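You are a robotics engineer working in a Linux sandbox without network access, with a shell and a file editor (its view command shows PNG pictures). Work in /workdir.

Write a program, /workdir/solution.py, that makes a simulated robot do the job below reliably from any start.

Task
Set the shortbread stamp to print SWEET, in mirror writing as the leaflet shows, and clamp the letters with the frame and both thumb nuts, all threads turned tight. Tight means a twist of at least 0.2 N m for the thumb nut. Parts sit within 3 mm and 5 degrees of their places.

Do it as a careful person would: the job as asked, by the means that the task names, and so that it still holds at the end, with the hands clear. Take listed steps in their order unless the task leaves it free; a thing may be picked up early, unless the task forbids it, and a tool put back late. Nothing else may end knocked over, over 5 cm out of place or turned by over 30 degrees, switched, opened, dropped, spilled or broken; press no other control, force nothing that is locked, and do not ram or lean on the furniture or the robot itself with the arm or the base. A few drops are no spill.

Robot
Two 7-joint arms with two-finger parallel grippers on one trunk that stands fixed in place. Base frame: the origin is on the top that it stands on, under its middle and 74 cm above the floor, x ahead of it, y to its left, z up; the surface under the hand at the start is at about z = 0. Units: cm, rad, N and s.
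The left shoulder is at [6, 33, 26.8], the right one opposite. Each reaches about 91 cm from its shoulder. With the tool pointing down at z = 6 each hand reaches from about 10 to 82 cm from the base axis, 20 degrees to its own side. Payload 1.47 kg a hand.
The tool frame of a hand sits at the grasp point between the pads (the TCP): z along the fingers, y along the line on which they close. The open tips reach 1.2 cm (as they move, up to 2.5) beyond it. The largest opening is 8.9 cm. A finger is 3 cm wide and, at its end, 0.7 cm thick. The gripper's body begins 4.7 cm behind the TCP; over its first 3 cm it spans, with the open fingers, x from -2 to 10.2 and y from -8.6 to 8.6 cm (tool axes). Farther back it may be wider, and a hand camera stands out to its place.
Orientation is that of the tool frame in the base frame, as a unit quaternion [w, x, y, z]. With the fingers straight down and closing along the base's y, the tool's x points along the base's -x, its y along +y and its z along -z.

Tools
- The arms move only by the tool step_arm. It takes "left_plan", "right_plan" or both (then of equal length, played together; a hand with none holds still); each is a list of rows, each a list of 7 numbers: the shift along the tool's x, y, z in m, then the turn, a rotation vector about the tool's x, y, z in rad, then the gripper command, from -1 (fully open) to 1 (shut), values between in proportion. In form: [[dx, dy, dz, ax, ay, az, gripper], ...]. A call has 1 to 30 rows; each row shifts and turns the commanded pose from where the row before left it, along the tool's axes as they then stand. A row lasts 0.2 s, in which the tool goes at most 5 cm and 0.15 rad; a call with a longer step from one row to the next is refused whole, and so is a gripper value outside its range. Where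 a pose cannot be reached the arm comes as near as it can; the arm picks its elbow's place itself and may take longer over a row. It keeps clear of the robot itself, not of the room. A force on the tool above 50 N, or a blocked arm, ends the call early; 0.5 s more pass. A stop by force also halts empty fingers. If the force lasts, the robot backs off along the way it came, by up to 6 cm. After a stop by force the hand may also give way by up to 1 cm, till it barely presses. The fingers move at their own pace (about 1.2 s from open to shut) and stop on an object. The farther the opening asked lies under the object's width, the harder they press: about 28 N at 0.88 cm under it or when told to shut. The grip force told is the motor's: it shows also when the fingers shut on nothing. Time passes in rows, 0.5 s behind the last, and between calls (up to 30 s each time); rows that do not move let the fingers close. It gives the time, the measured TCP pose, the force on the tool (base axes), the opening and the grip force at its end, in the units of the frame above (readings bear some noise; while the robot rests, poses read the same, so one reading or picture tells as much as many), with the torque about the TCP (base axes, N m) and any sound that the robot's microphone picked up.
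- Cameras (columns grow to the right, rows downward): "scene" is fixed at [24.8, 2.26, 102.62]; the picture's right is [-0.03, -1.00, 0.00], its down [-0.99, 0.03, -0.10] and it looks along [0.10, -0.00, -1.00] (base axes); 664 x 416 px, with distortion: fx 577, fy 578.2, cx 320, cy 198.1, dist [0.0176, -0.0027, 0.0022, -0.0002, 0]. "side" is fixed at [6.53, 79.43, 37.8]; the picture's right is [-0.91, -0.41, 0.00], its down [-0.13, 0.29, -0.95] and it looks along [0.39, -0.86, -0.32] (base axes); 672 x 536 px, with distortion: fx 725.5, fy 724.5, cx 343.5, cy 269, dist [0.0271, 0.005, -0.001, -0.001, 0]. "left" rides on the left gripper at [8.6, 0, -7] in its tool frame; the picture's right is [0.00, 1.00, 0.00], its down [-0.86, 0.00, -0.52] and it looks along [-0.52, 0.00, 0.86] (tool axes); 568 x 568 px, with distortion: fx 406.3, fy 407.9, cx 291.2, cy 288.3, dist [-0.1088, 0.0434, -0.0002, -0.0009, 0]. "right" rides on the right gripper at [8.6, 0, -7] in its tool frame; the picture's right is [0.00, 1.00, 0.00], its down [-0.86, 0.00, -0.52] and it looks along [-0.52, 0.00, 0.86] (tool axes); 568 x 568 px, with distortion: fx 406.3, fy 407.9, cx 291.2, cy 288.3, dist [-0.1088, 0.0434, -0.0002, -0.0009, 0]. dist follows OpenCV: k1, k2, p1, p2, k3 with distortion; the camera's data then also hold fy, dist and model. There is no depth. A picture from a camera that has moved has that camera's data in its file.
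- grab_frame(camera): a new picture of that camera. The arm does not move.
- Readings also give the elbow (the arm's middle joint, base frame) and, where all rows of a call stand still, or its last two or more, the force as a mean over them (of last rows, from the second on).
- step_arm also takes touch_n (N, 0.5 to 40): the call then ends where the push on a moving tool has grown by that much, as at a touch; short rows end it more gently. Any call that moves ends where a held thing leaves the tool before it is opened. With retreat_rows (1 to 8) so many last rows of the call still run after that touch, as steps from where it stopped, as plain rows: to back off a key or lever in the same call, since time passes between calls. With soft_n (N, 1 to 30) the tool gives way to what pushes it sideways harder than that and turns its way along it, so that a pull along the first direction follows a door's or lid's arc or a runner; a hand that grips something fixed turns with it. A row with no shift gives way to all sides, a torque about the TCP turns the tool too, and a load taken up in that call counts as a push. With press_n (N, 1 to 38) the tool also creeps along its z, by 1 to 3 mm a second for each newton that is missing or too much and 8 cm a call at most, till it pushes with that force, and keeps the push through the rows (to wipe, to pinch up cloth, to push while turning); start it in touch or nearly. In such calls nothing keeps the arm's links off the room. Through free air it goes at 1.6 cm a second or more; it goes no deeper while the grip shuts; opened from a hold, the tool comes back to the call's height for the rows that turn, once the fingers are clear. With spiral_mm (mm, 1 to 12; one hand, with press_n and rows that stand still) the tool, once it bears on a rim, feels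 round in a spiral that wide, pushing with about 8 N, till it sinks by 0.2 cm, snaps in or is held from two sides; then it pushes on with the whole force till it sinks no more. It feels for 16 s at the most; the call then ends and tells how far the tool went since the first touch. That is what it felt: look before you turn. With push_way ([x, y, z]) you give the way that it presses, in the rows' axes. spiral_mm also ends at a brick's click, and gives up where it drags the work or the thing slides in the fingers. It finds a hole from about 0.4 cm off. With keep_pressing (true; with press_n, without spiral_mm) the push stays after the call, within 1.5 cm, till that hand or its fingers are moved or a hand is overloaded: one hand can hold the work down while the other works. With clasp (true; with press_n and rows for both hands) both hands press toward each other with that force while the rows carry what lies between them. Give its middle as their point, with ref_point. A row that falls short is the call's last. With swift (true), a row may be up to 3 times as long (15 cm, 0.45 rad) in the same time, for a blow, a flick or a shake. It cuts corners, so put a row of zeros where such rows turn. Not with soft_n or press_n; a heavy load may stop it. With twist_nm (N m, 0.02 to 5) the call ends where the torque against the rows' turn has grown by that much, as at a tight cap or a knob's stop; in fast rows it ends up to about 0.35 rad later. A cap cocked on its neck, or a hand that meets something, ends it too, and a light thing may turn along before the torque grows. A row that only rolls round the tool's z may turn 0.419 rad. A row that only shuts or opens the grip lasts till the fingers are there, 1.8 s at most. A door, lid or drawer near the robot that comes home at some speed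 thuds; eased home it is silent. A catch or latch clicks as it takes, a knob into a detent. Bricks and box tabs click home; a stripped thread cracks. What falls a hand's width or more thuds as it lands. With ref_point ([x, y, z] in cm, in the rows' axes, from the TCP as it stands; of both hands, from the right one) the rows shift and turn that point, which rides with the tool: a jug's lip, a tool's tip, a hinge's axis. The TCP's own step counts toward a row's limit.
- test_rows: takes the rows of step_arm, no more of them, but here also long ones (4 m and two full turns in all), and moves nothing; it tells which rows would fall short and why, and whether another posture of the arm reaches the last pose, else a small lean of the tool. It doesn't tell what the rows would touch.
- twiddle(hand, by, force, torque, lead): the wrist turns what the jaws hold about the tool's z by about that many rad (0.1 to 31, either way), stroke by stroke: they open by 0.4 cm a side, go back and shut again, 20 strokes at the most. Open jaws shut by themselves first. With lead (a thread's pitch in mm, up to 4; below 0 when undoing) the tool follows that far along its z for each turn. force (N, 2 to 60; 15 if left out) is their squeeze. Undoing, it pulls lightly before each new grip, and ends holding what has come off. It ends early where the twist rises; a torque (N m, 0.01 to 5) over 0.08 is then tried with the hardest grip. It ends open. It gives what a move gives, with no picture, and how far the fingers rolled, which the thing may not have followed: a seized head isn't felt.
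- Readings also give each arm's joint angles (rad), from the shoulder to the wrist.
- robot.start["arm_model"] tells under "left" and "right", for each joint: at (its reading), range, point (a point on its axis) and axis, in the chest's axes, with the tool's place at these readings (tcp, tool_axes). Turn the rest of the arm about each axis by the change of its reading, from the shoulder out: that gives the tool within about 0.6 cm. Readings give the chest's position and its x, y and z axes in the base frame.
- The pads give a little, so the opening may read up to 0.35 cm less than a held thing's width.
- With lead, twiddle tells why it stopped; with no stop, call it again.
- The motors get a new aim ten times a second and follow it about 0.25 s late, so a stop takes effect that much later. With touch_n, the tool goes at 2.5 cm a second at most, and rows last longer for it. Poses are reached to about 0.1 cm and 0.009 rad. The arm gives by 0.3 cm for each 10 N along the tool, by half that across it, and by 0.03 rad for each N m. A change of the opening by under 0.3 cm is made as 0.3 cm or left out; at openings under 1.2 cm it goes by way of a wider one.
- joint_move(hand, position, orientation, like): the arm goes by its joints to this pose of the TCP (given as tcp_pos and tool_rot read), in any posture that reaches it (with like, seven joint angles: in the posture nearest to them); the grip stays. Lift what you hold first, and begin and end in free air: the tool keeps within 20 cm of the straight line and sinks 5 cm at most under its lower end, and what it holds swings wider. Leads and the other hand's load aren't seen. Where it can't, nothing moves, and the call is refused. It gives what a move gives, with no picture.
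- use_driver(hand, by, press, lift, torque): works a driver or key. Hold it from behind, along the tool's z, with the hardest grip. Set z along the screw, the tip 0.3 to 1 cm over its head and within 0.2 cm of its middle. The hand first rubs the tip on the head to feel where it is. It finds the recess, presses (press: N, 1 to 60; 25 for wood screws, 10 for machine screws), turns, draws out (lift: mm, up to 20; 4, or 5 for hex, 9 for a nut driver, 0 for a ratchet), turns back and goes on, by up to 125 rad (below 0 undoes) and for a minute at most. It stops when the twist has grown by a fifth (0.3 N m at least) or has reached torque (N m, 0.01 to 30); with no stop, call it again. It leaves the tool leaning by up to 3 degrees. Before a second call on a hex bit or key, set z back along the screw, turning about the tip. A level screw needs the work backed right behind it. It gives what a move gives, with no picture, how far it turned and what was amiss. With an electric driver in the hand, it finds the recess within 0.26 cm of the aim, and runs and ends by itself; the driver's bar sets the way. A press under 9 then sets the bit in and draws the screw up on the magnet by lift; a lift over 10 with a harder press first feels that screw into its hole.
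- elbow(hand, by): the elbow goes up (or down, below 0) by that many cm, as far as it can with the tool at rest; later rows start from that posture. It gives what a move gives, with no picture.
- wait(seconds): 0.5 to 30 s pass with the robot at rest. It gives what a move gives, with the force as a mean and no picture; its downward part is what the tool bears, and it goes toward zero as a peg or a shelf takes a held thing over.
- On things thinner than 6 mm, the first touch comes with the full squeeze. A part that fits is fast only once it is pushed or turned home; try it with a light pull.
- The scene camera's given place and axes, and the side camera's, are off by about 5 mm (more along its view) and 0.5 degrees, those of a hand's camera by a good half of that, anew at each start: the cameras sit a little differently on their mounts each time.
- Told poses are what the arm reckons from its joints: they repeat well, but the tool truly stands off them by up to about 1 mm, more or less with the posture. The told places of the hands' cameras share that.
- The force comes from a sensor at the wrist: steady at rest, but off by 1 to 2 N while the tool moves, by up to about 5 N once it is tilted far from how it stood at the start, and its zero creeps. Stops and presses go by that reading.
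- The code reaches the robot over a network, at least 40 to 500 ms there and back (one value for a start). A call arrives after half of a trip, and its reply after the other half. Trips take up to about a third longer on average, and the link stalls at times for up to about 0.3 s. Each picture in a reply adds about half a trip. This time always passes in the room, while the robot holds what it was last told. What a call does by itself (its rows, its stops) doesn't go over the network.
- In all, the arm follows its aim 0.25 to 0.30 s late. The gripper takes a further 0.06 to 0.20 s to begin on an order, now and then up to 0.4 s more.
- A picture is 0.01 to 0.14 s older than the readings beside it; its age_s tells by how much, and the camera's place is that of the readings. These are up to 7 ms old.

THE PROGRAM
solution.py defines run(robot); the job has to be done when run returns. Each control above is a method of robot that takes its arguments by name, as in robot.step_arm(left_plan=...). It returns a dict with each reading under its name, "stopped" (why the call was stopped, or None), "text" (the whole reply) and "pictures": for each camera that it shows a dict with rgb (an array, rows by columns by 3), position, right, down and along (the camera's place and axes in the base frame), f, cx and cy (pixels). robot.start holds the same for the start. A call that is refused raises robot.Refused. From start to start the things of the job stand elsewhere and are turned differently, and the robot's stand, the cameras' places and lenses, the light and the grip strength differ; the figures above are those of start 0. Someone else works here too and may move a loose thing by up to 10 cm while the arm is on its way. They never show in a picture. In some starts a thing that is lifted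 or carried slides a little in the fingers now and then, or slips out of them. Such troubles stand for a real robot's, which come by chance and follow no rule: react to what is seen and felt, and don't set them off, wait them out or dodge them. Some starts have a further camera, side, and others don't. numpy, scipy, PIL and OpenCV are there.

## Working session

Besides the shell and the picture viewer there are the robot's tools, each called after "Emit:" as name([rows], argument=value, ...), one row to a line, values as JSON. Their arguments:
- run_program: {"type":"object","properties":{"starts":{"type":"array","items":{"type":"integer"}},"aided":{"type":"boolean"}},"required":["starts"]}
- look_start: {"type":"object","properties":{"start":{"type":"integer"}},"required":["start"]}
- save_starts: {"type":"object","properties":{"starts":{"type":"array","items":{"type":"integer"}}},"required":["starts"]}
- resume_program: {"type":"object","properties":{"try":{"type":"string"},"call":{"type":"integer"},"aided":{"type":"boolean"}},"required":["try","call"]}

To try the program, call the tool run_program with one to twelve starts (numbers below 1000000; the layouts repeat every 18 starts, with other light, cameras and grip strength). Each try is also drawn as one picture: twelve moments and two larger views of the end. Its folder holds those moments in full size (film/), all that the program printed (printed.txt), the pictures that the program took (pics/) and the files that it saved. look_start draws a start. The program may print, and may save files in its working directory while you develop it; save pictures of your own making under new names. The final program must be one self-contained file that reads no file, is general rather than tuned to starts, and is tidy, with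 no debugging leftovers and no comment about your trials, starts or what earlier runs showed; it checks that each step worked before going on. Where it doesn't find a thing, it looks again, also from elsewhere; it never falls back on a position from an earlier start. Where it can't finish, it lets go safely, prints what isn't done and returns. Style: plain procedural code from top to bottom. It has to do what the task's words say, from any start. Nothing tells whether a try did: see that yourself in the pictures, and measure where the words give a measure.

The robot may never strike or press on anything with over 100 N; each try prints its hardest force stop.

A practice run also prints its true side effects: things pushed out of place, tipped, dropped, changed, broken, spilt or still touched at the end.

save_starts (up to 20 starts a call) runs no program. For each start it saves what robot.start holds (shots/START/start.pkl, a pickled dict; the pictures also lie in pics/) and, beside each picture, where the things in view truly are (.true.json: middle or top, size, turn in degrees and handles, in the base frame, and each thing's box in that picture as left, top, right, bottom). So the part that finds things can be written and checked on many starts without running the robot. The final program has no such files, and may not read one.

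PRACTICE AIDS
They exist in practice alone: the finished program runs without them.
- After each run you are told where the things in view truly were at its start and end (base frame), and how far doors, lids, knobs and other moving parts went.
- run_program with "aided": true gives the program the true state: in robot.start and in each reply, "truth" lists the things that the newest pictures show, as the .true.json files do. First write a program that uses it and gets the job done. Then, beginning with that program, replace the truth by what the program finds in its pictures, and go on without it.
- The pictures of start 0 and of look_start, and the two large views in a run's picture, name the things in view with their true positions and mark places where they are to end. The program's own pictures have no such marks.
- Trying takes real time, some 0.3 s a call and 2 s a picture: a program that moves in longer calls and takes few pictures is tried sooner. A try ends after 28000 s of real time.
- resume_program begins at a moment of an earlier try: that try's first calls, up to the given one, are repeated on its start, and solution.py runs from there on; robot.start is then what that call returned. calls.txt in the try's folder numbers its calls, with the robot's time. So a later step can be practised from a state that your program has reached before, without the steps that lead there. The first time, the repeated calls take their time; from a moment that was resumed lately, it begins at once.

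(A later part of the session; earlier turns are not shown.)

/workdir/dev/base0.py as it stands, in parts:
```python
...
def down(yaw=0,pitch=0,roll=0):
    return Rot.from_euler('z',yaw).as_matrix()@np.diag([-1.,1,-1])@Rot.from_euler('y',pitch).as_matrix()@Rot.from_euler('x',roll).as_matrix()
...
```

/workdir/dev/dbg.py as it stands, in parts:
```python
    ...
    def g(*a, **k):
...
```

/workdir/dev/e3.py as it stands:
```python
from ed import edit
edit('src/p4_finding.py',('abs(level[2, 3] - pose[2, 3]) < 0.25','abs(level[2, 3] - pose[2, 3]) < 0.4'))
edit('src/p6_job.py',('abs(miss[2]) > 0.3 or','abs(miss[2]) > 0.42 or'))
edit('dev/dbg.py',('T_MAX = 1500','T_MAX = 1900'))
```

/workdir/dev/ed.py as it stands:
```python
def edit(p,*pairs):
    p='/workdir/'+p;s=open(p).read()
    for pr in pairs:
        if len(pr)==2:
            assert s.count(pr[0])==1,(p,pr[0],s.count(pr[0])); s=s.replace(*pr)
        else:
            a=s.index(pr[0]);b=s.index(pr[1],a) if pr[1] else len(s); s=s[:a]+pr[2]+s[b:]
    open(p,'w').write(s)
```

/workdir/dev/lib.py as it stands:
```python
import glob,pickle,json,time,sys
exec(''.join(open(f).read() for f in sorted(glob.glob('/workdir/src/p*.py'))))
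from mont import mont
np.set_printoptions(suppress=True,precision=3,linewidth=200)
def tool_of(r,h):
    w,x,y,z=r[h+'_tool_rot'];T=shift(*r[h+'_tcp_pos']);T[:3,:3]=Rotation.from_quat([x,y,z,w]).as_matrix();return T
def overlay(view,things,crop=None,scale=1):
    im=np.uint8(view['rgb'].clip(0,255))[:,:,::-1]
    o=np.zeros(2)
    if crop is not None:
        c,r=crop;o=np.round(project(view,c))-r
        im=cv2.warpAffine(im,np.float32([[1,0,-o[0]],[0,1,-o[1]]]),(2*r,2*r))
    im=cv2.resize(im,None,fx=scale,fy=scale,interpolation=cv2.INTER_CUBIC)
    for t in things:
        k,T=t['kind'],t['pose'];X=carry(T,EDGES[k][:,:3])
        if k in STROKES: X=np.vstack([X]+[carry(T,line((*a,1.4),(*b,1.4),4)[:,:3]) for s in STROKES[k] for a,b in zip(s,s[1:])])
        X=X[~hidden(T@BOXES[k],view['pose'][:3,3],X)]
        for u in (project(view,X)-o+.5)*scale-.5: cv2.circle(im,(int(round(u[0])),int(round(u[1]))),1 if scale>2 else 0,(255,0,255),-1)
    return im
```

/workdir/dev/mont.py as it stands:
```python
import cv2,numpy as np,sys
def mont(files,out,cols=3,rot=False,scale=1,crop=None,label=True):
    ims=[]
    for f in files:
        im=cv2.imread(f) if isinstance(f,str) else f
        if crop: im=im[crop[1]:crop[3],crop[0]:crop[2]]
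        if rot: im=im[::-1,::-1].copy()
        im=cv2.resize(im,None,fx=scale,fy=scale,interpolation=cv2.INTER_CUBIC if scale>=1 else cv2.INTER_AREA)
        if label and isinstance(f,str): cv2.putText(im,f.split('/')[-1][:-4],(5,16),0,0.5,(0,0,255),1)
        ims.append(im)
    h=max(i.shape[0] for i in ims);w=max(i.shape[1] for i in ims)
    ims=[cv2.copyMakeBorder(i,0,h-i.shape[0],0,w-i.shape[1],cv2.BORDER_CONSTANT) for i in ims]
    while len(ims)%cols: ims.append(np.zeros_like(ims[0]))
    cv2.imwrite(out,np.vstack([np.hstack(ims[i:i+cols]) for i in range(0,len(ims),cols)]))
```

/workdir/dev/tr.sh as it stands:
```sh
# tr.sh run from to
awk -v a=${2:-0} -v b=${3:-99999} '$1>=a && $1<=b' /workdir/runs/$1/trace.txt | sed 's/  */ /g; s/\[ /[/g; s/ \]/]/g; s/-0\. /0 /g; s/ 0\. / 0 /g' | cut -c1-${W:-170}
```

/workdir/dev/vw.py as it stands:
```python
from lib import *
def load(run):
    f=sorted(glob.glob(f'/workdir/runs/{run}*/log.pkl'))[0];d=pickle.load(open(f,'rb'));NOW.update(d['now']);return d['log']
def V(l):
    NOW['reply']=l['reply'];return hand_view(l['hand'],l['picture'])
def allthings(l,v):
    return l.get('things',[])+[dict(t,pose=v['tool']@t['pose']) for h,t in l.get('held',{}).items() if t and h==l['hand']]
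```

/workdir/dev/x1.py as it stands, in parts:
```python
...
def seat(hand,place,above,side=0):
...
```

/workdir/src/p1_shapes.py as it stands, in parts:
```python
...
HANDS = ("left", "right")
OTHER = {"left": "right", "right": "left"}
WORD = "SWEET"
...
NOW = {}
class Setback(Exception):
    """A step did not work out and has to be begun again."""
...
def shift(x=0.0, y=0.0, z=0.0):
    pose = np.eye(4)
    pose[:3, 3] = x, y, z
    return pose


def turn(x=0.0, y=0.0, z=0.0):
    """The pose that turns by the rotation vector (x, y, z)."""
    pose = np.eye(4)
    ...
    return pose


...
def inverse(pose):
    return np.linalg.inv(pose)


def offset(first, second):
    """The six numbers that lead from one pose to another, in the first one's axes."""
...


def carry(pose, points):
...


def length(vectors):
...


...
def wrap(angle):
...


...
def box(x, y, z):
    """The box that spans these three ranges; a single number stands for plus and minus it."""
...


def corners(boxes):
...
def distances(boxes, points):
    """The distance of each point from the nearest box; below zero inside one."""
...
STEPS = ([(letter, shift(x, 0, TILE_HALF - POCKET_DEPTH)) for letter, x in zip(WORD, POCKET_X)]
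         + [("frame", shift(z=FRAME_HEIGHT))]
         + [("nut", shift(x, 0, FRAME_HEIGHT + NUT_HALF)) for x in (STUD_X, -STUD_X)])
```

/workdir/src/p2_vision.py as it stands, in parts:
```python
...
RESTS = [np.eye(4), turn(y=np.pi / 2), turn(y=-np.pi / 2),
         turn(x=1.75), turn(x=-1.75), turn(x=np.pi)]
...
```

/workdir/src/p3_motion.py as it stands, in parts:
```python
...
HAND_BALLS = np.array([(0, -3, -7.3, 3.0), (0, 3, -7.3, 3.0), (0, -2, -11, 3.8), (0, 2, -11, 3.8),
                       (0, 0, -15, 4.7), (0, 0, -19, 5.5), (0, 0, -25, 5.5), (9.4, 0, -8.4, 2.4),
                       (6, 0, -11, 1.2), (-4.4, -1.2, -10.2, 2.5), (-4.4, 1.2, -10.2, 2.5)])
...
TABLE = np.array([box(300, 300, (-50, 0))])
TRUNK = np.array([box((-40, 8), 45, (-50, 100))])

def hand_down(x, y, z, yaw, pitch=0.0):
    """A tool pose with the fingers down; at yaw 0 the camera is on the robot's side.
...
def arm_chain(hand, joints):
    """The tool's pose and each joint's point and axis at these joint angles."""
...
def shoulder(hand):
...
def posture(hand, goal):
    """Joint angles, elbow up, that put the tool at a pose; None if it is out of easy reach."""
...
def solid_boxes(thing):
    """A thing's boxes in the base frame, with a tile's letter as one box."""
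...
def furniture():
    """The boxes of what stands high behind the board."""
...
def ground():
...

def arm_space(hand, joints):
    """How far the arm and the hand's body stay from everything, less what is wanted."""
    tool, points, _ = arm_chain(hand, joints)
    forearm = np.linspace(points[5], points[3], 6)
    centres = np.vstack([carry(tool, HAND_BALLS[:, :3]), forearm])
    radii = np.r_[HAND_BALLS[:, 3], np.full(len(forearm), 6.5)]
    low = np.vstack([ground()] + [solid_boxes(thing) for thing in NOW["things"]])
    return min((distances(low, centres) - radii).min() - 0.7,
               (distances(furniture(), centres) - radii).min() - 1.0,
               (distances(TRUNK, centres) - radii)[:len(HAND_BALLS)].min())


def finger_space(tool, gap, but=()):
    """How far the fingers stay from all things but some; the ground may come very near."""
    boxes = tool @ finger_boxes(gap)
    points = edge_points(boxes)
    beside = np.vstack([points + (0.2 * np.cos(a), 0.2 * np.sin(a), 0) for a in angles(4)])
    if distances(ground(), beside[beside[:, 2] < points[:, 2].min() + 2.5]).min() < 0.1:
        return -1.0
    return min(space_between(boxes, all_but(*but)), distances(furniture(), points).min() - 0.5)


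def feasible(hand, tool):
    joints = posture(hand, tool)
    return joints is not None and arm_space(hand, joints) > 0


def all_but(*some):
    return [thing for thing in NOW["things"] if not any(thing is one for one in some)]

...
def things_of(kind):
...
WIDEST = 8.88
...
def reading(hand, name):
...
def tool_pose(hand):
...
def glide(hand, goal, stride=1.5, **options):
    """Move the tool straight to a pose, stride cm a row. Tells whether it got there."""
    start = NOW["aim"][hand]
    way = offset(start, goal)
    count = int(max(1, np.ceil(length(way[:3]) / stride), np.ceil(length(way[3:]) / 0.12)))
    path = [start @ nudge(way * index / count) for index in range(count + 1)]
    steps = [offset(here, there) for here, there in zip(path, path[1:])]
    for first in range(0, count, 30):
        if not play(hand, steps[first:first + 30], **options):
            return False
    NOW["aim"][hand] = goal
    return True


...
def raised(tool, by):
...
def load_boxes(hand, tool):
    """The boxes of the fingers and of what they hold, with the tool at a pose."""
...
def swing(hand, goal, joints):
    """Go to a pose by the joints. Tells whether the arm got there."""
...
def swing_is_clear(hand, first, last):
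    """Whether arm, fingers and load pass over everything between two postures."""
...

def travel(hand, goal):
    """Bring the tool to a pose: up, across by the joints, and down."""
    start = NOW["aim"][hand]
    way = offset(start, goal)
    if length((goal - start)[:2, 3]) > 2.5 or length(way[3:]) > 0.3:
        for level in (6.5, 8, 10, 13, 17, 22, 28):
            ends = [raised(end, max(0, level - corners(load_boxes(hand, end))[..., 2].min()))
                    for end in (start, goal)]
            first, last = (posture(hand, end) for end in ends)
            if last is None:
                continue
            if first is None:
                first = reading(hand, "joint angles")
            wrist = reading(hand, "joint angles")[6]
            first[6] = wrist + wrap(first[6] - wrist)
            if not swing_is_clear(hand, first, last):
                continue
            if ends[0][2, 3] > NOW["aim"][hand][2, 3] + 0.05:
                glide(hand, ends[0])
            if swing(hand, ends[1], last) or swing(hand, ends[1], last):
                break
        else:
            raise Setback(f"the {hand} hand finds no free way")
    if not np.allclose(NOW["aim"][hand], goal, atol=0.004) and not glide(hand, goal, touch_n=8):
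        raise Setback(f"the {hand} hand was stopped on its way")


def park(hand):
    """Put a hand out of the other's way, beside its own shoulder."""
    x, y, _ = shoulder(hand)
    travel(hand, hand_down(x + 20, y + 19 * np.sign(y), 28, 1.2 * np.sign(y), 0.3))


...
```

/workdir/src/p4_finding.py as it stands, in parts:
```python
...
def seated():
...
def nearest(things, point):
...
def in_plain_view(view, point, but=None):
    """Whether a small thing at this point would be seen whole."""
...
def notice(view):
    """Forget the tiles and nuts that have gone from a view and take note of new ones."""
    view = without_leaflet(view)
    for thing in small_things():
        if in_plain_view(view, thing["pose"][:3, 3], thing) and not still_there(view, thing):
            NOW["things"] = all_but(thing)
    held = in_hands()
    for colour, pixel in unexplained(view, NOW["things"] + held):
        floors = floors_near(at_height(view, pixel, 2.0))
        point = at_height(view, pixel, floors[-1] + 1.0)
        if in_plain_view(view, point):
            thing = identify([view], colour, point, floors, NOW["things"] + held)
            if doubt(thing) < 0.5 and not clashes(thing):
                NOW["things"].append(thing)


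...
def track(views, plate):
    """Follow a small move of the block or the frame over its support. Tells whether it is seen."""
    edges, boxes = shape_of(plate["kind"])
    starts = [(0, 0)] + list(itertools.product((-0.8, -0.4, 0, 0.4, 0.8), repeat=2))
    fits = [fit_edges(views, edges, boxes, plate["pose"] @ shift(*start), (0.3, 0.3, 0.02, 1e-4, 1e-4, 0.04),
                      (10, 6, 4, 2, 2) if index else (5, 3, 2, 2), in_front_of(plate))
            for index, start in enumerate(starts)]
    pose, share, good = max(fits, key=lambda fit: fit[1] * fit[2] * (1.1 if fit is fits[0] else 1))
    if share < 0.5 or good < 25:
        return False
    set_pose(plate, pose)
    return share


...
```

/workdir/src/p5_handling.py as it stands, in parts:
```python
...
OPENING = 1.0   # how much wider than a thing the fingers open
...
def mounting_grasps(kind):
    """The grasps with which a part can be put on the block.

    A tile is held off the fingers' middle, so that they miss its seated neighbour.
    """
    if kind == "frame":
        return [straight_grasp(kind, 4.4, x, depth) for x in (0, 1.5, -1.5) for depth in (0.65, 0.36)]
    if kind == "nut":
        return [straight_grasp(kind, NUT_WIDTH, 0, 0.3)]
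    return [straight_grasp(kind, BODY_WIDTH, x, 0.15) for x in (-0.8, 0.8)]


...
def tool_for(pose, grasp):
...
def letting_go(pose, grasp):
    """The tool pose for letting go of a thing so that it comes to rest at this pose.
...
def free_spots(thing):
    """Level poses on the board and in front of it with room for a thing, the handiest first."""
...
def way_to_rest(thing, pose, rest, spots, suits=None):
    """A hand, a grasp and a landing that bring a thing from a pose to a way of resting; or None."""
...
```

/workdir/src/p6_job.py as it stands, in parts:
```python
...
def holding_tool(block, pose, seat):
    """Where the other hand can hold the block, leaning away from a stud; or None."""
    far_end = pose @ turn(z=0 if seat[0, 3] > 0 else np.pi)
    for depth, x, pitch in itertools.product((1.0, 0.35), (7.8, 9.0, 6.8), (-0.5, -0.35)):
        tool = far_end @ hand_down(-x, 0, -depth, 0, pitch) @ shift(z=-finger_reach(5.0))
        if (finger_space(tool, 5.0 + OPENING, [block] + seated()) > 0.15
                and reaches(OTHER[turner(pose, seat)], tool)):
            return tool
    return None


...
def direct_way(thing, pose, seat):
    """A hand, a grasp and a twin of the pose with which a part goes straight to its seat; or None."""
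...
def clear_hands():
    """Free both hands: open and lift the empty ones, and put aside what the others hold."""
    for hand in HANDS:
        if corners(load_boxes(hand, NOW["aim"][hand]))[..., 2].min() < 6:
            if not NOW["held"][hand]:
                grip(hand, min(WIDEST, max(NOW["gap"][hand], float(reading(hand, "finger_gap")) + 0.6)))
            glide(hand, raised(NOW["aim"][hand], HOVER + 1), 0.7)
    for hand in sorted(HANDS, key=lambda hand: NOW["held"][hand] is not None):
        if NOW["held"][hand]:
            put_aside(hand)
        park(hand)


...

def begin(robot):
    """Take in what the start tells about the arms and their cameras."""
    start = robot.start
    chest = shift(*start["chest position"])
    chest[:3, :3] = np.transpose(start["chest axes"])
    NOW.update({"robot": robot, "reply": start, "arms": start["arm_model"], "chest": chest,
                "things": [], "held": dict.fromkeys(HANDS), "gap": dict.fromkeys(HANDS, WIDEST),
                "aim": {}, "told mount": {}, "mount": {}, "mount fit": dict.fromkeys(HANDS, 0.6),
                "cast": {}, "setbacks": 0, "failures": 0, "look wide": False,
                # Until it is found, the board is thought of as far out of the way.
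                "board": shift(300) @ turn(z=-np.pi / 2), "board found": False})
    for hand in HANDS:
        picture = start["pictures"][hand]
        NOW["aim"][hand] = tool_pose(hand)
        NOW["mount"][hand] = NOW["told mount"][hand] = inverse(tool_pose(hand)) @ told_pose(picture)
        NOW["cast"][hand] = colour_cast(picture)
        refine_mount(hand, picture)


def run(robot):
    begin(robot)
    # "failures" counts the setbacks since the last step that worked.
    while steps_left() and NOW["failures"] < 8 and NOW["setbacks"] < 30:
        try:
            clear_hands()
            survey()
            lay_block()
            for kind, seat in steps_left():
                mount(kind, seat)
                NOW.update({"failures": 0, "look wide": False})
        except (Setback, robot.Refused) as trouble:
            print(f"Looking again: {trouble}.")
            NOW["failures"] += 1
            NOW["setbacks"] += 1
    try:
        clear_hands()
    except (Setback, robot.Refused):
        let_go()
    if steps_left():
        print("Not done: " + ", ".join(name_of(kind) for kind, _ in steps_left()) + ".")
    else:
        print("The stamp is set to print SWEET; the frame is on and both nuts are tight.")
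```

```bash
cd /workdir; for r in runs/016_*; do sh dev/tr.sh $(basename $r) | grep "take.*frame" | cut -c1-70 | tr '\n' ';'; echo; done; W=200 sh dev/tr.sh 016_start0 1240 1640 | grep -v "track\|check_hold"; cd dev; cat > t26.py <<'E'
from vw import *
L=load('016_start0');ims=[]
for i in (118,119,133):
    l=L[i];v=V(l);ims.append(overlay(v,L[i+(i==118)]['things']));print([ (t['centre'],t['yaw'],t['tilt']) for t in l['truth'] if 'frame' in t['name']],v['tool'][:3,3])
mont(ims,'m1.png',cols=3)
for t,sb in ((706.2,3),(1249.3,6)):
    i=max(i for i,l in enumerate(L) if l['reply']['clock']<=t);NOW['reply']=L[i]['reply'];NOW['things']=L[i+1]['things'];NOW['held']=dict.fromkeys(HANDS);NOW['gap']=dict.fromkeys(HANDS,WIDEST)
    h='right';p=things_of('block')[0]['pose'][:3,3];g=hand_down(*p,0.5*np.sin(2.4*sb),.4)@shift(.39*27-8.6,-5,7-.92*27)
    print(tool_pose(h)[:3,3],reading(h,'joint angles'),g[:3,3])
    for level in (13,17,22,28):
        ends=[raised(e,max(0,level-corners(load_boxes(h,e))[...,2].min())) for e in (tool_pose(h),g)];a,b=(posture(h,e) for e in ends)
        print(level,a,b,min(arm_space(h,q) for q in np.linspace(a,b,50)),arm_space(h,a),arm_space(h,b))
E
python t26.py
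```

```text
1169.1 take right frame gap 4.4 26.2 [3. 0 2.01] q7 -1.403;1213.7 take right frame gap 4.4 26.3 [0. 0 2.01] q7 -0.798;1439.5 take right frame gap 4.4 26.6 [0. 0 2.01] q7 -0.74;1483.0 SETBACK take the frame slipped out of the fingers;1577.3 take right frame gap 4.4 26.4 [0. 0 2.01] q7 -0.733;

550.8 take right frame gap 4.41 24.8 [3. 0 2.01] q7 -1.096;606.7 take left frame gap 4.41 26.0 [0. 0 2.01] q7 2.211;
913.7 take right frame gap 4.4 22.5 [3. 0 2.01] q7 -0.93;968.5 take left frame gap 4.4 23.1 [0. 0 2.01] q7 1.674;
522.4 take right frame gap 4.41 20.6 [1.5 0 1.72] q7 -1.197;
480.1 take right frame gap 4.4 26.2 [3. 0 2.01] q7 -1.168;537.2 take left frame gap 4.4 25.5 [0. 0 2.01] q7 2.395;
835.0 take right frame gap 4.39 23.0 [3. 0 2.01] q7 -1.096;1270.2 take right frame gap 4.39 24.4 [0. 0 2.01] q7 2.532;
584.2 take right frame gap 4.4 25.9 [3. 0 2.01] q7 -0.986;638.1 take left frame gap 4.4 24.4 [0. 0 2.01] q7 2.3;
584.8 take right frame gap 4.41 26.1 [3. 0 2.01] q7 -0.984;649.8 take left frame gap 4.41 25.8 [0. 0 2.01] q7 2.267;
560.9 take right frame gap 4.39 25.5 [3. 0 2.01] q7 -1.171;607.4 take left frame gap 4.39 25.8 [0. 0 2.01] q7 2.409;
678.4 take right frame gap 4.41 20.0 [3. 0 2.01] q7 -0.988;746.0 take left frame gap 4.41 20.5 [0. 0 2.01] q7 2.199;
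627.5 take right frame gap 4.39 26.0 [3. 0 2.01] q7 -1.025;685.5 take left frame gap 4.39 23.9 [0. 0 2.01] q7 2.426;
1249.3 survey #109 block [47.1 -1.7 3.1 -96.4 4.9] 0.00; frame [40.5 -1.8 1.3 -94.8 0.4] 0.00; L [49.6 22.5 2.2 -1.8 0.] 0.05; A [41.1 27.9 2.2 -88.7 0.] 0.08; nut [35.9 -31. 0.5 11.9 0.] 0.03; nut [4
1249.3 SETBACK lay_block/inspect_plate the right hand finds no free way
1304.4 survey #114 block [47.1 -1.6 3.1 -96.5 4.5] 0.00; frame [40.4 -1.7 1.3 -94.8 0.6] 0.00; L [49.6 22.7 2.2 -1.9 0.] 0.05; A [41. 28.1 2.2 -89.5 0.] 0.08; nut [35.9 -30.9 0.5 -9.3 0.] 0.04; nut [4
1323.0 inspect_plate #116 block [47.13 -1.59 3.15 -96.45 0.47]
1331.2 inspect_plate #118 frame [40.44 -1.7 1.26 -94.83 0.28]
1331.2 find #118 frame [40.4 -1.7 1.3 -94.8 0.3] 0.00 None 
1339.9 sight #119 [0.01 0.08 -0.02 0 0 -0.05]
1341.9 > ['reach_round'] step_arm stopped in row 8 (right hand): touch
1344.2 SETBACK relay/take/reach_round the fingers met something on their way down
1393.2 survey #124 block [47.1 -1.7 3.2 -96.4 1.] 0.00; frame [40.4 -1.8 1.4 -95. 1.] 0.00; A [41. 28. 2.2 -90.6 0.] 0.08; L [49.6 22.5 2.2 -0.2 0.] 0.05; nut [35.9 -31. 0.5 -0.2 0.] 0.02; nut [41.9 -
1413.3 inspect_plate #126 block [47.22 -1.64 3.16 -96.32 0.37]
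1421.1 inspect_plate #128 frame [40.46 -1.72 1.23 -94.83 0.19]
1421.1 find #128 frame [40.5 -1.7 1.2 -94.8 0.2] 0.00 None 
1431.0 sight #129 [-0.03 0.05 -0.01 0 0 -0.06]
1439.5 take right frame gap 4.4 26.6 [0. 0 2.01] q7 -0.74
1454.1 put_down right [33.58 -0.94 0.5 -89.78 0.]
1465.1 inspect_plate #132 frame [33.52 -1.02 0.45 -89.65 0.21]
1465.1 find #132 frame [33.5 -1. 0.4 -89.7 0.2] 0.00 None 
1474.5 sight #133 [-0.01 0.08 -0.01 0 0 -0.05]
1481.2 > ['take'] step_arm stopped in row 6 (right hand): the held thing left the tool
1483.0 SETBACK take the frame slipped out of the fingers
1533.4 survey #138 block [47.1 -1.7 3.1 -96.5 2.8] 0.00; frame [33.5 -1. 0.6 -90. 0.6] 0.00; A [41. 28. 2.2 -90.7 0.] 0.07; L [49.6 22.5 2.2 0.3 0.] 0.04; nut [41.8 -22.8 1.4 5.2 0.] 0.04; nut [35.9 -
1552.8 inspect_plate #140 block [47.21 -1.64 3.17 -96.32 0.16]
1560.1 inspect_plate #142 frame [33.58 -1.04 0.47 -89.77 0.17]
1560.1 find #142 frame [33.6 -1. 0.5 -89.8 0.2] 0.00 None 
1568.8 sight #143 [-0.02 0.04 -0.02 0 0 -0.04]
1577.3 take right frame gap 4.4 26.4 [0. 0 2.01] q7 -0.733
1591.6 feel_in True [0.06 -0.01 0.1 -0.1 -0.21 0.05]
1605.8 inspect_plate #146 frame [47.19 -1.56 3.66 -96.33 0.37]
1605.8 find #146 frame [47.2 -1.6 3.7 -96.3 0.4] 0.00 None [-0.05 0.04 -0.03]
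1605.8 > ['inspect'] step_arm right hand out of reach, approached as far as the arm can: row 4 (row 4: the arm is stretched; short by 0.8 cm and 0.0 rad)
[([40.5, -1.7, 1.1], -95.0, 0)] [47.27  0.65 18.48]
[([40.5, -1.7, 1.1], -95.0, 0)] [40.55 -1.69  6.78]
[([33.6, -1.0, 0.3], -90.0, 0)] [33.53 -0.97  5.98]
[ 45.83 -51.34  30.13] [-0.248  0.108 -0.044  1.689 -0.246  1.653  2.475] [53.767 -4.167 20.342]
13 [-0.288  0.11   0.     1.688 -0.25   1.655  2.477] [ 0.521  0.714  0.     1.064  0.049  1.76  -3.019] 0.9204374043502841 13.493796992689528 3.3826121367136635
17 [-0.288  0.11   0.     1.688 -0.25   1.655  2.477] [ 0.521  0.714  0.     1.064  0.049  1.76  -3.019] 0.9204374043502841 13.493796992689528 3.3826121367136635
22 [-0.288  0.11   0.     1.688 -0.25   1.655  2.477] [ 0.52   0.729  0.     0.942  0.05   1.867 -3.014] 2.5331560395603465 13.493796992689528 5.105670306481663Traceback (most recent call last):
  File "/workdir/dev/t26.py", line 12, in <module>
    print(level,a,b,min(arm_space(h,q) for q in np.linspace(a,b,50)),arm_space(h,a),arm_space(h,b))
                                                ~~~~~~~~~~~^^^^^^^^
    delta = np.subtract(stop, start, dtype=type(dt))
TypeError: unsupported operand type(s) for -: 'NoneType' and 'float'
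```

View /workdir/dev/m1.png

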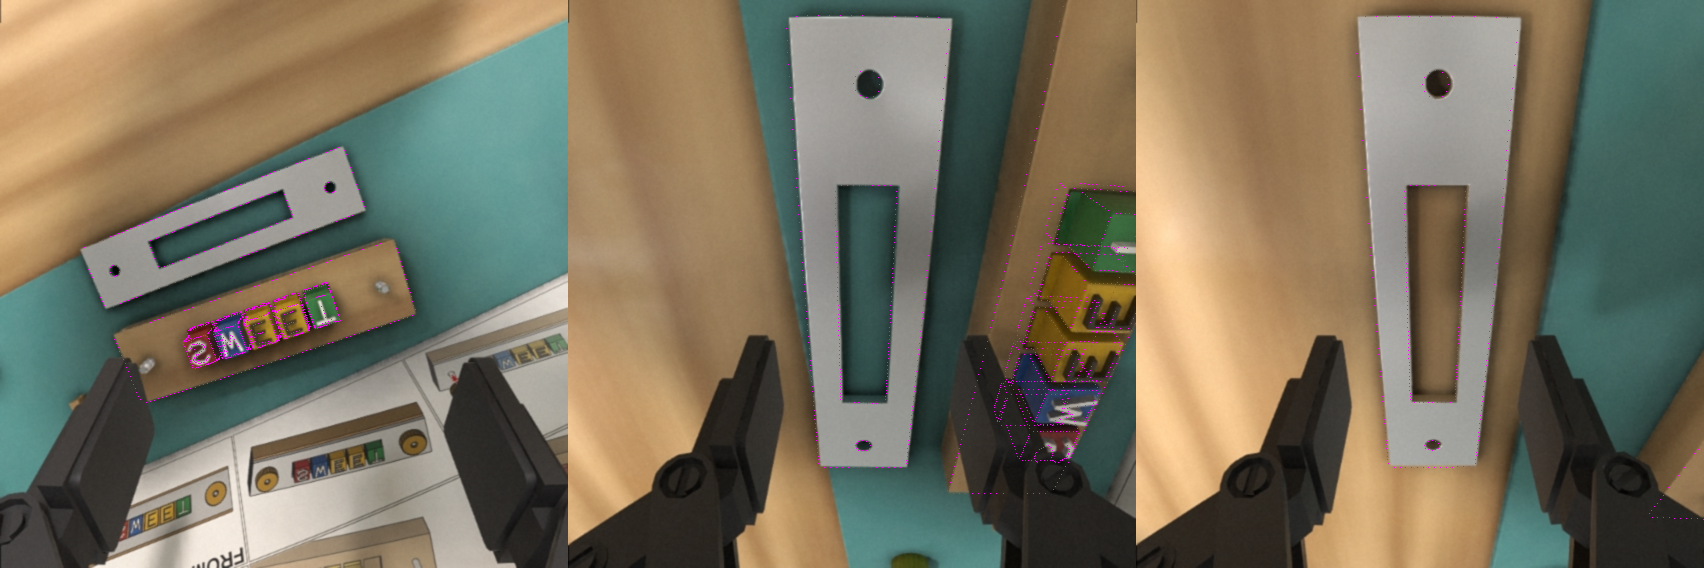

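```bash
cd /workdir/dev; cat > t27.py <<'E'
from vw import *
import lib,os
def parked(h):
    x,y,_=shoulder(h);return posture(h,hand_down(x+20,y+19*np.sign(y),28,1.2*np.sign(y),.3))
def skel(h,q):
    T,p,_=arm_chain(h,q);return np.vstack([np.linspace(a,b,10) for a,b in ((p[0]*(1,1,0),p[1]),(p[1],p[3]),(p[3],p[5]),(p[5],T[:3,3]))])
def dist(h,q):
    a,b=skel(h,q),skel(OTHER[h],parked(OTHER[h]));d=length(a[:,None]-b);return round(d.min(),1),np.unravel_index(d.argmin(),d.shape)
for run,i,k in (('016_start11',25,'E'),('016_start14',13,'S')):
    L=load(run);l=L[i];NOW['reply']=l['reply'];NOW['things']=l['things'];NOW['failures']=0;NOW['held']=dict.fromkeys(HANDS)
    t=nearest(things_of(k),np.array([30,25,0]));seat=[s for kk,s in STEPS if kk==k][0]
    h,g,goal=way_to_rest(t,t['pose'],RESTS[0],free_spots(t),lambda p:direct_way(t,p,seat) is not None)
    for T in (tool_for(t['pose'],g),letting_go(goal,g)):
        print(run,h,T[:3,3],T[:3,2],[dist(h,posture(h,raised(T,u)))[0] for u in (0,5,15,25) if posture(h,raised(T,u)) is not None],dist(h,posture(h,T)))
print(arm_chain('left',parked('left'))[1])
o=[]
for r in glob.glob('/workdir/runs/016*'):
    for l in load(os.path.basename(r)+'/'[:0]): o.append(dist(l['hand'],np.array(l['reply'][l['hand']+'_joint angles']))[0])
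print(np.sort(o)[:20])
E
python t27.py
```

```text
016_start11 right [34.25  23.083  3.131] [ 0.168 -0.107 -0.98 ] [np.float64(26.6), np.float64(26.7), np.float64(26.9), np.float64(25.6)] (np.float64(26.6), (np.int64(29), np.int64(9)))
016_start11 right [38.461 23.007  3.718] [ 0.76  -0.439 -0.479] [np.float64(13.8), np.float64(13.7), np.float64(13.8), np.float64(14.2)] (np.float64(13.8), (np.int64(29), np.int64(7)))
016_start14 right [26.95  38.775  3.865] [ 0.399  0.338 -0.853] [np.float64(16.5), np.float64(16.2), np.float64(16.0), np.float64(13.3)] (np.float64(16.5), (np.int64(31), np.int64(7)))
016_start14 right [27.586 23.909  3.865] [ 0.523  0.001 -0.853] [np.float64(19.6), np.float64(19.2), np.float64(18.4), np.float64(17.6)] (np.float64(19.6), (np.int64(29), np.int64(9)))
[[ 6.01  33.    26.79 ]
 [ 6.01  33.    26.79 ]
 [-2.409 23.398 53.165]
 [ 0.707 26.947 55.454]
 [23.824 53.318 53.704]
 [23.824 53.318 53.704]
 [27.61  56.129 42.308]]
[17.9 26.2 26.7 27.2 27.9 28.6 29.5 30.4 30.9 31.9 32.2 32.6 32.7 33.5 34.3 34.9 34.9 35.4 35.7 36.3]
```

```bash
cd /workdir/dev && cat > e1.py <<'E'
from ed import edit
edit('src/p3_motion.py',
('def arm_space(', 'def finger_space(', '''def rest_of_robot(hand):
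    """The boxes that an arm leaves to the trunk and to the other arm."""
    x, y, _ = shoulder(OTHER[hand])
    return np.array([TRUNK, shift(x, y) @ box(15, 15, 100), shift(0, y + 35 * np.sign(y)) @ box(45, 30, 100)])


def arm_space(hand, joints):
    """How far the arm and the hand's body stay from everything, less what is wanted."""
    tool, points, _ = arm_chain(hand, joints)
    forearm = np.linspace(points[5], points[3], 6)
    centres = np.vstack([carry(tool, HAND_BALLS[:, :3]), forearm])
    radii = np.r_[HAND_BALLS[:, 3], np.full(len(forearm), 6.5)]
    low = np.vstack([ground()] + [solid_boxes(thing) for thing in NOW["things"]])
    return min((distances(low, centres) - radii).min() - 0.7,
               (distances(furniture(), centres) - radii).min() - 1.0,
               (distances(rest_of_robot(hand), centres) - radii)[:len(HAND_BALLS) + 1].min())


'''),
('TRUNK = np.array([box((-40, 8), 45, (-50, 100))])', 'TRUNK = box((-40, 8), 45, (-50, 100))'),
('''def feasible(hand, tool):
    joints = posture(hand, tool)
''', '''def feasible(hand, tool):
    """Whether a hand can take a pose, and has not just failed to get to one like it."""
    misses = [offset(tool, barred) for barred in NOW["barred"][hand]]
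    if any(length(miss[:3]) < 3 and length(miss[3:]) < 0.15 for miss in misses):
        return False
    joints = posture(hand, tool)
'''),
('def travel(', 'def park(', '''def way_out(hand, tool, level, drawn_back):
    """Two poses: one that lifts fingers and load to a level, and one that may draw back from the leaflet."""
    lifted = raised(tool, max(0, level - corners(load_boxes(hand, tool))[..., 2].min()))
    back = drawn_back * max(0, 3 + carry(inverse(NOW["board"]), lifted[:3, 3])[1])
    return [lifted, shift(*-back * NOW["board"][:3, 1]) @ lifted]


def follow(hand, poses, **options):
    """Glide through some poses. Tells whether the tool got to the last."""
    return all(np.allclose(NOW["aim"][hand], pose, atol=0.004) or glide(hand, pose, **options)
               for pose in poses)


def cross_over(hand, goal):
    """Bring the tool up and, by the joints, across to above a pose. Tells whether it got there."""
    start = NOW["aim"][hand]
    for level, drawn_back in ((6.5, False), (8, False), (7, True), (10, False), (13, False),
                              (13, True), (17, False), (22, True), (28, False)):
        leaving, coming = (way_out(hand, end, level, drawn_back) for end in (start, goal))
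        first, last = posture(hand, leaving[-1]), posture(hand, coming[-1])
        joints = reading(hand, "joint angles")
        first = joints if first is None else np.r_[first[:6], joints[6] + wrap(first[6] - joints[6])]
        if (last is not None and posture(hand, coming[0]) is not None and swing_is_clear(hand, first, last)
                and follow(hand, leaving) and any(swing(hand, coming[-1], last) for _ in range(2))):
            return follow(hand, coming[:1])
    return False


def travel(hand, goal):
    """Bring the tool to a pose: up, across and down."""
    start = NOW["aim"][hand]
    near = length((goal - start)[:2, 3]) < 2.5 and length(offset(start, goal)[3:]) < 0.3
    if not ((near or cross_over(hand, goal)) and follow(hand, [goal], touch_n=8)):
        NOW["barred"][hand].append(goal)
        raise Setback(f"the {hand} hand finds no free way")


'''))
edit('src/p4_finding.py',
('        if in_plain_view(view, point):', '        if point[0] > 10 and in_plain_view(view, point):'),
('    return share\n', '    return True\n'))
edit('src/p5_handling.py', ('for x in (0, 1.5, -1.5) for depth in (0.65, 0.36)]', 'for x in (0, 2, -2, 3, -3) for depth in (0.65, 0.36)]'))
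edit('src/p6_job.py',
('"cast": {}, "setbacks": 0, "failures": 0, "look wide": False,', '"cast": {}, "setbacks": 0,'),
('''    for hand in HANDS:
        picture = start''', '''    note_progress()
    for hand in HANDS:
        picture = start'''),
('''def begin(robot):''', '''def note_progress():
    """Forget the troubles of the step that has now worked."""
    NOW.update({"failures": 0, "look wide": False, "barred": {hand: [] for hand in HANDS}})


def begin(robot):'''),
('                NOW.update({"failures": 0, "look wide": False})', '                note_progress()'),
('''        if (finger_space(tool, 5.0 + OPENING, [block] + seated()) > 0.15
                and reaches''', '''        if (finger_space(tool, 5.0 + OPENING, mounted) > 0.15
                and reaches'''),
('''    far_end = pose @ turn(z=0 if seat[0, 3] > 0 else np.pi)
''', '''    far_end = pose @ turn(z=0 if seat[0, 3] > 0 else np.pi)
    mounted = [block] + seated() + [part for kind in (*WORD, "frame") for part in things_of(kind)]
'''))
E
python e1.py; cat > lay2.py <<'E'
from vw import *
for n in range(18):
    T={}
    for f in glob.glob(f'/workdir/shots/{n}/pics/*.true.json'):
        d=json.load(open(f));d=d['things'] if 'things' in d else [v for v in d.values() if isinstance(v,list)][0]
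        for t in d: T[(t['name'],tuple(t['centre']))]=t
    b=[t for t in T.values() if 'board' in t['name']][0];B=shift(*b['centre'][:2],.8)@turn(z=np.radians(b['yaw']))
    print(n,np.int32(b['centre'][:2]),*[f"{t['name'].split()[-1 if 'tile' not in t['name'] else 0][:3]}({x:.0f},{y:.0f}){'*'+str(t['tilt']) if t['tilt']>1 else ''}" for t in sorted(T.values(),key=lambda t:t['name']) for x,y,_ in [carry(inverse(B),t['centre'])] if not any(k in t['name'] for k in('board','leaflet','orange','purple','frame'))])
E
python lay2.py
```

```text
0 [45  0] blu(-15,-0) gre(-12,-11)*90 red(-12,-13) blo(1,1) nut(22,-4) nut(30,-10) yel(-36,-3) yel(-23,-7)
1 [45 20] blu(-18,-12) gre(-41,-4) red(-31,5) blo(7,-6) nut(4,3) nut(20,-3) yel(-2,-14) yel(-26,-6)
2 [45 10] blu(-19,-10) gre(-38,1) red(-1,-14) blo(-0,-3) nut(14,-4) nut(34,-7)*20 yel(-26,-1) yel(-28,6)
3 [45 13] blu(-35,-7) gre(-20,-13) red(-5,-4) blo(6,-9)*5 nut(0,3) nut(29,-9)*20 yel(-43,3) yel(-26,-14)
4 [45 19] blu(-29,-0) gre(-15,3) red(-17,-14) blo(-0,-3) nut(31,-5) nut(9,3) yel(-12,-12) yel(-5,-10)
5 [45 20] blu(-32,2) gre(-12,-13) red(-17,-0) blo(3,-3) nut(25,-3) nut(35,-8) yel(-8,2) yel(-24,-7)
6 [45 10] blu(-6,-15) gre(-14,-15) red(-13,-10) blo(0,-3) nut(0,4) nut(25,-8) yel(-24,-9) yel(-42,4)
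7 [45 15] blu(-28,7) gre(-14,-15) red(-25,-15) blo(-0,-9)*4 nut(22,-1) nut(3,4) yel(-36,-9) yel(-35,2)
8 [45 20] blu(-27,-11) gre(-11,-13) red(-5,-11) blo(9,-9)*4 nut(0,0) nut(32,-2) yel(-29,5) yel(-2,-4)
9 [40 15] blu(-32,-4) gre(-1,4) red(-13,-7) blo(0,-3) nut(35,-0) nut(34,-7)*29 yel(-31,1) yel(-3,-10)*90
10 [45 20] blu(-26,-0) gre(-35,-7) red(-7,3) blo(5,-5) nut(25,-3) nut(15,-8) yel(-9,-15) yel(-1,-11)*90
11 [45 10] blu(-32,-14) gre(-13,-15) red(-13,0) blo(2,-7) nut(26,-4) nut(35,-7) yel(-28,13)*90 yel(-13,-10)*90
12 [45 13] blu(-21,-4) gre(-15,-0) red(-4,-15) blo(5,-9)*4 nut(29,-3) nut(24,-5) yel(-39,5) yel(-11,-13)
13 [45 14] blu(-34,-9) gre(-40,4) red(-20,-9) blo(3,-6) nut(23,-1) nut(14,-5) yel(-12,-10)*90 yel(-5,-15)
14 [40 20] blu(-31,1) gre(-4,-2) red(-19,-13) blo(2,-9)*10 nut(6,-2) nut(15,-1) yel(-24,-13) yel(-21,-12)*90
15 [45  8] blu(-38,-2) gre(-12,-10)*20 red(-17,-15) blo(0,-10)*4 nut(13,-2) nut(27,-9)*26 yel(-12,-4) yel(-37,-9)
16 [45 10] blu(-4,2) gre(-12,-13) red(-7,-14) blo(-0,-3) nut(9,2) nut(22,-2) yel(-24,-10) yel(-34,-7)
17 [ 45 -20] blu(-14,1) gre(-30,6) red(-15,5) blo(-0,-6) nut(21,-9)*19 nut(34,-4)*23 yel(-35,-4) yel(-19,1)
```

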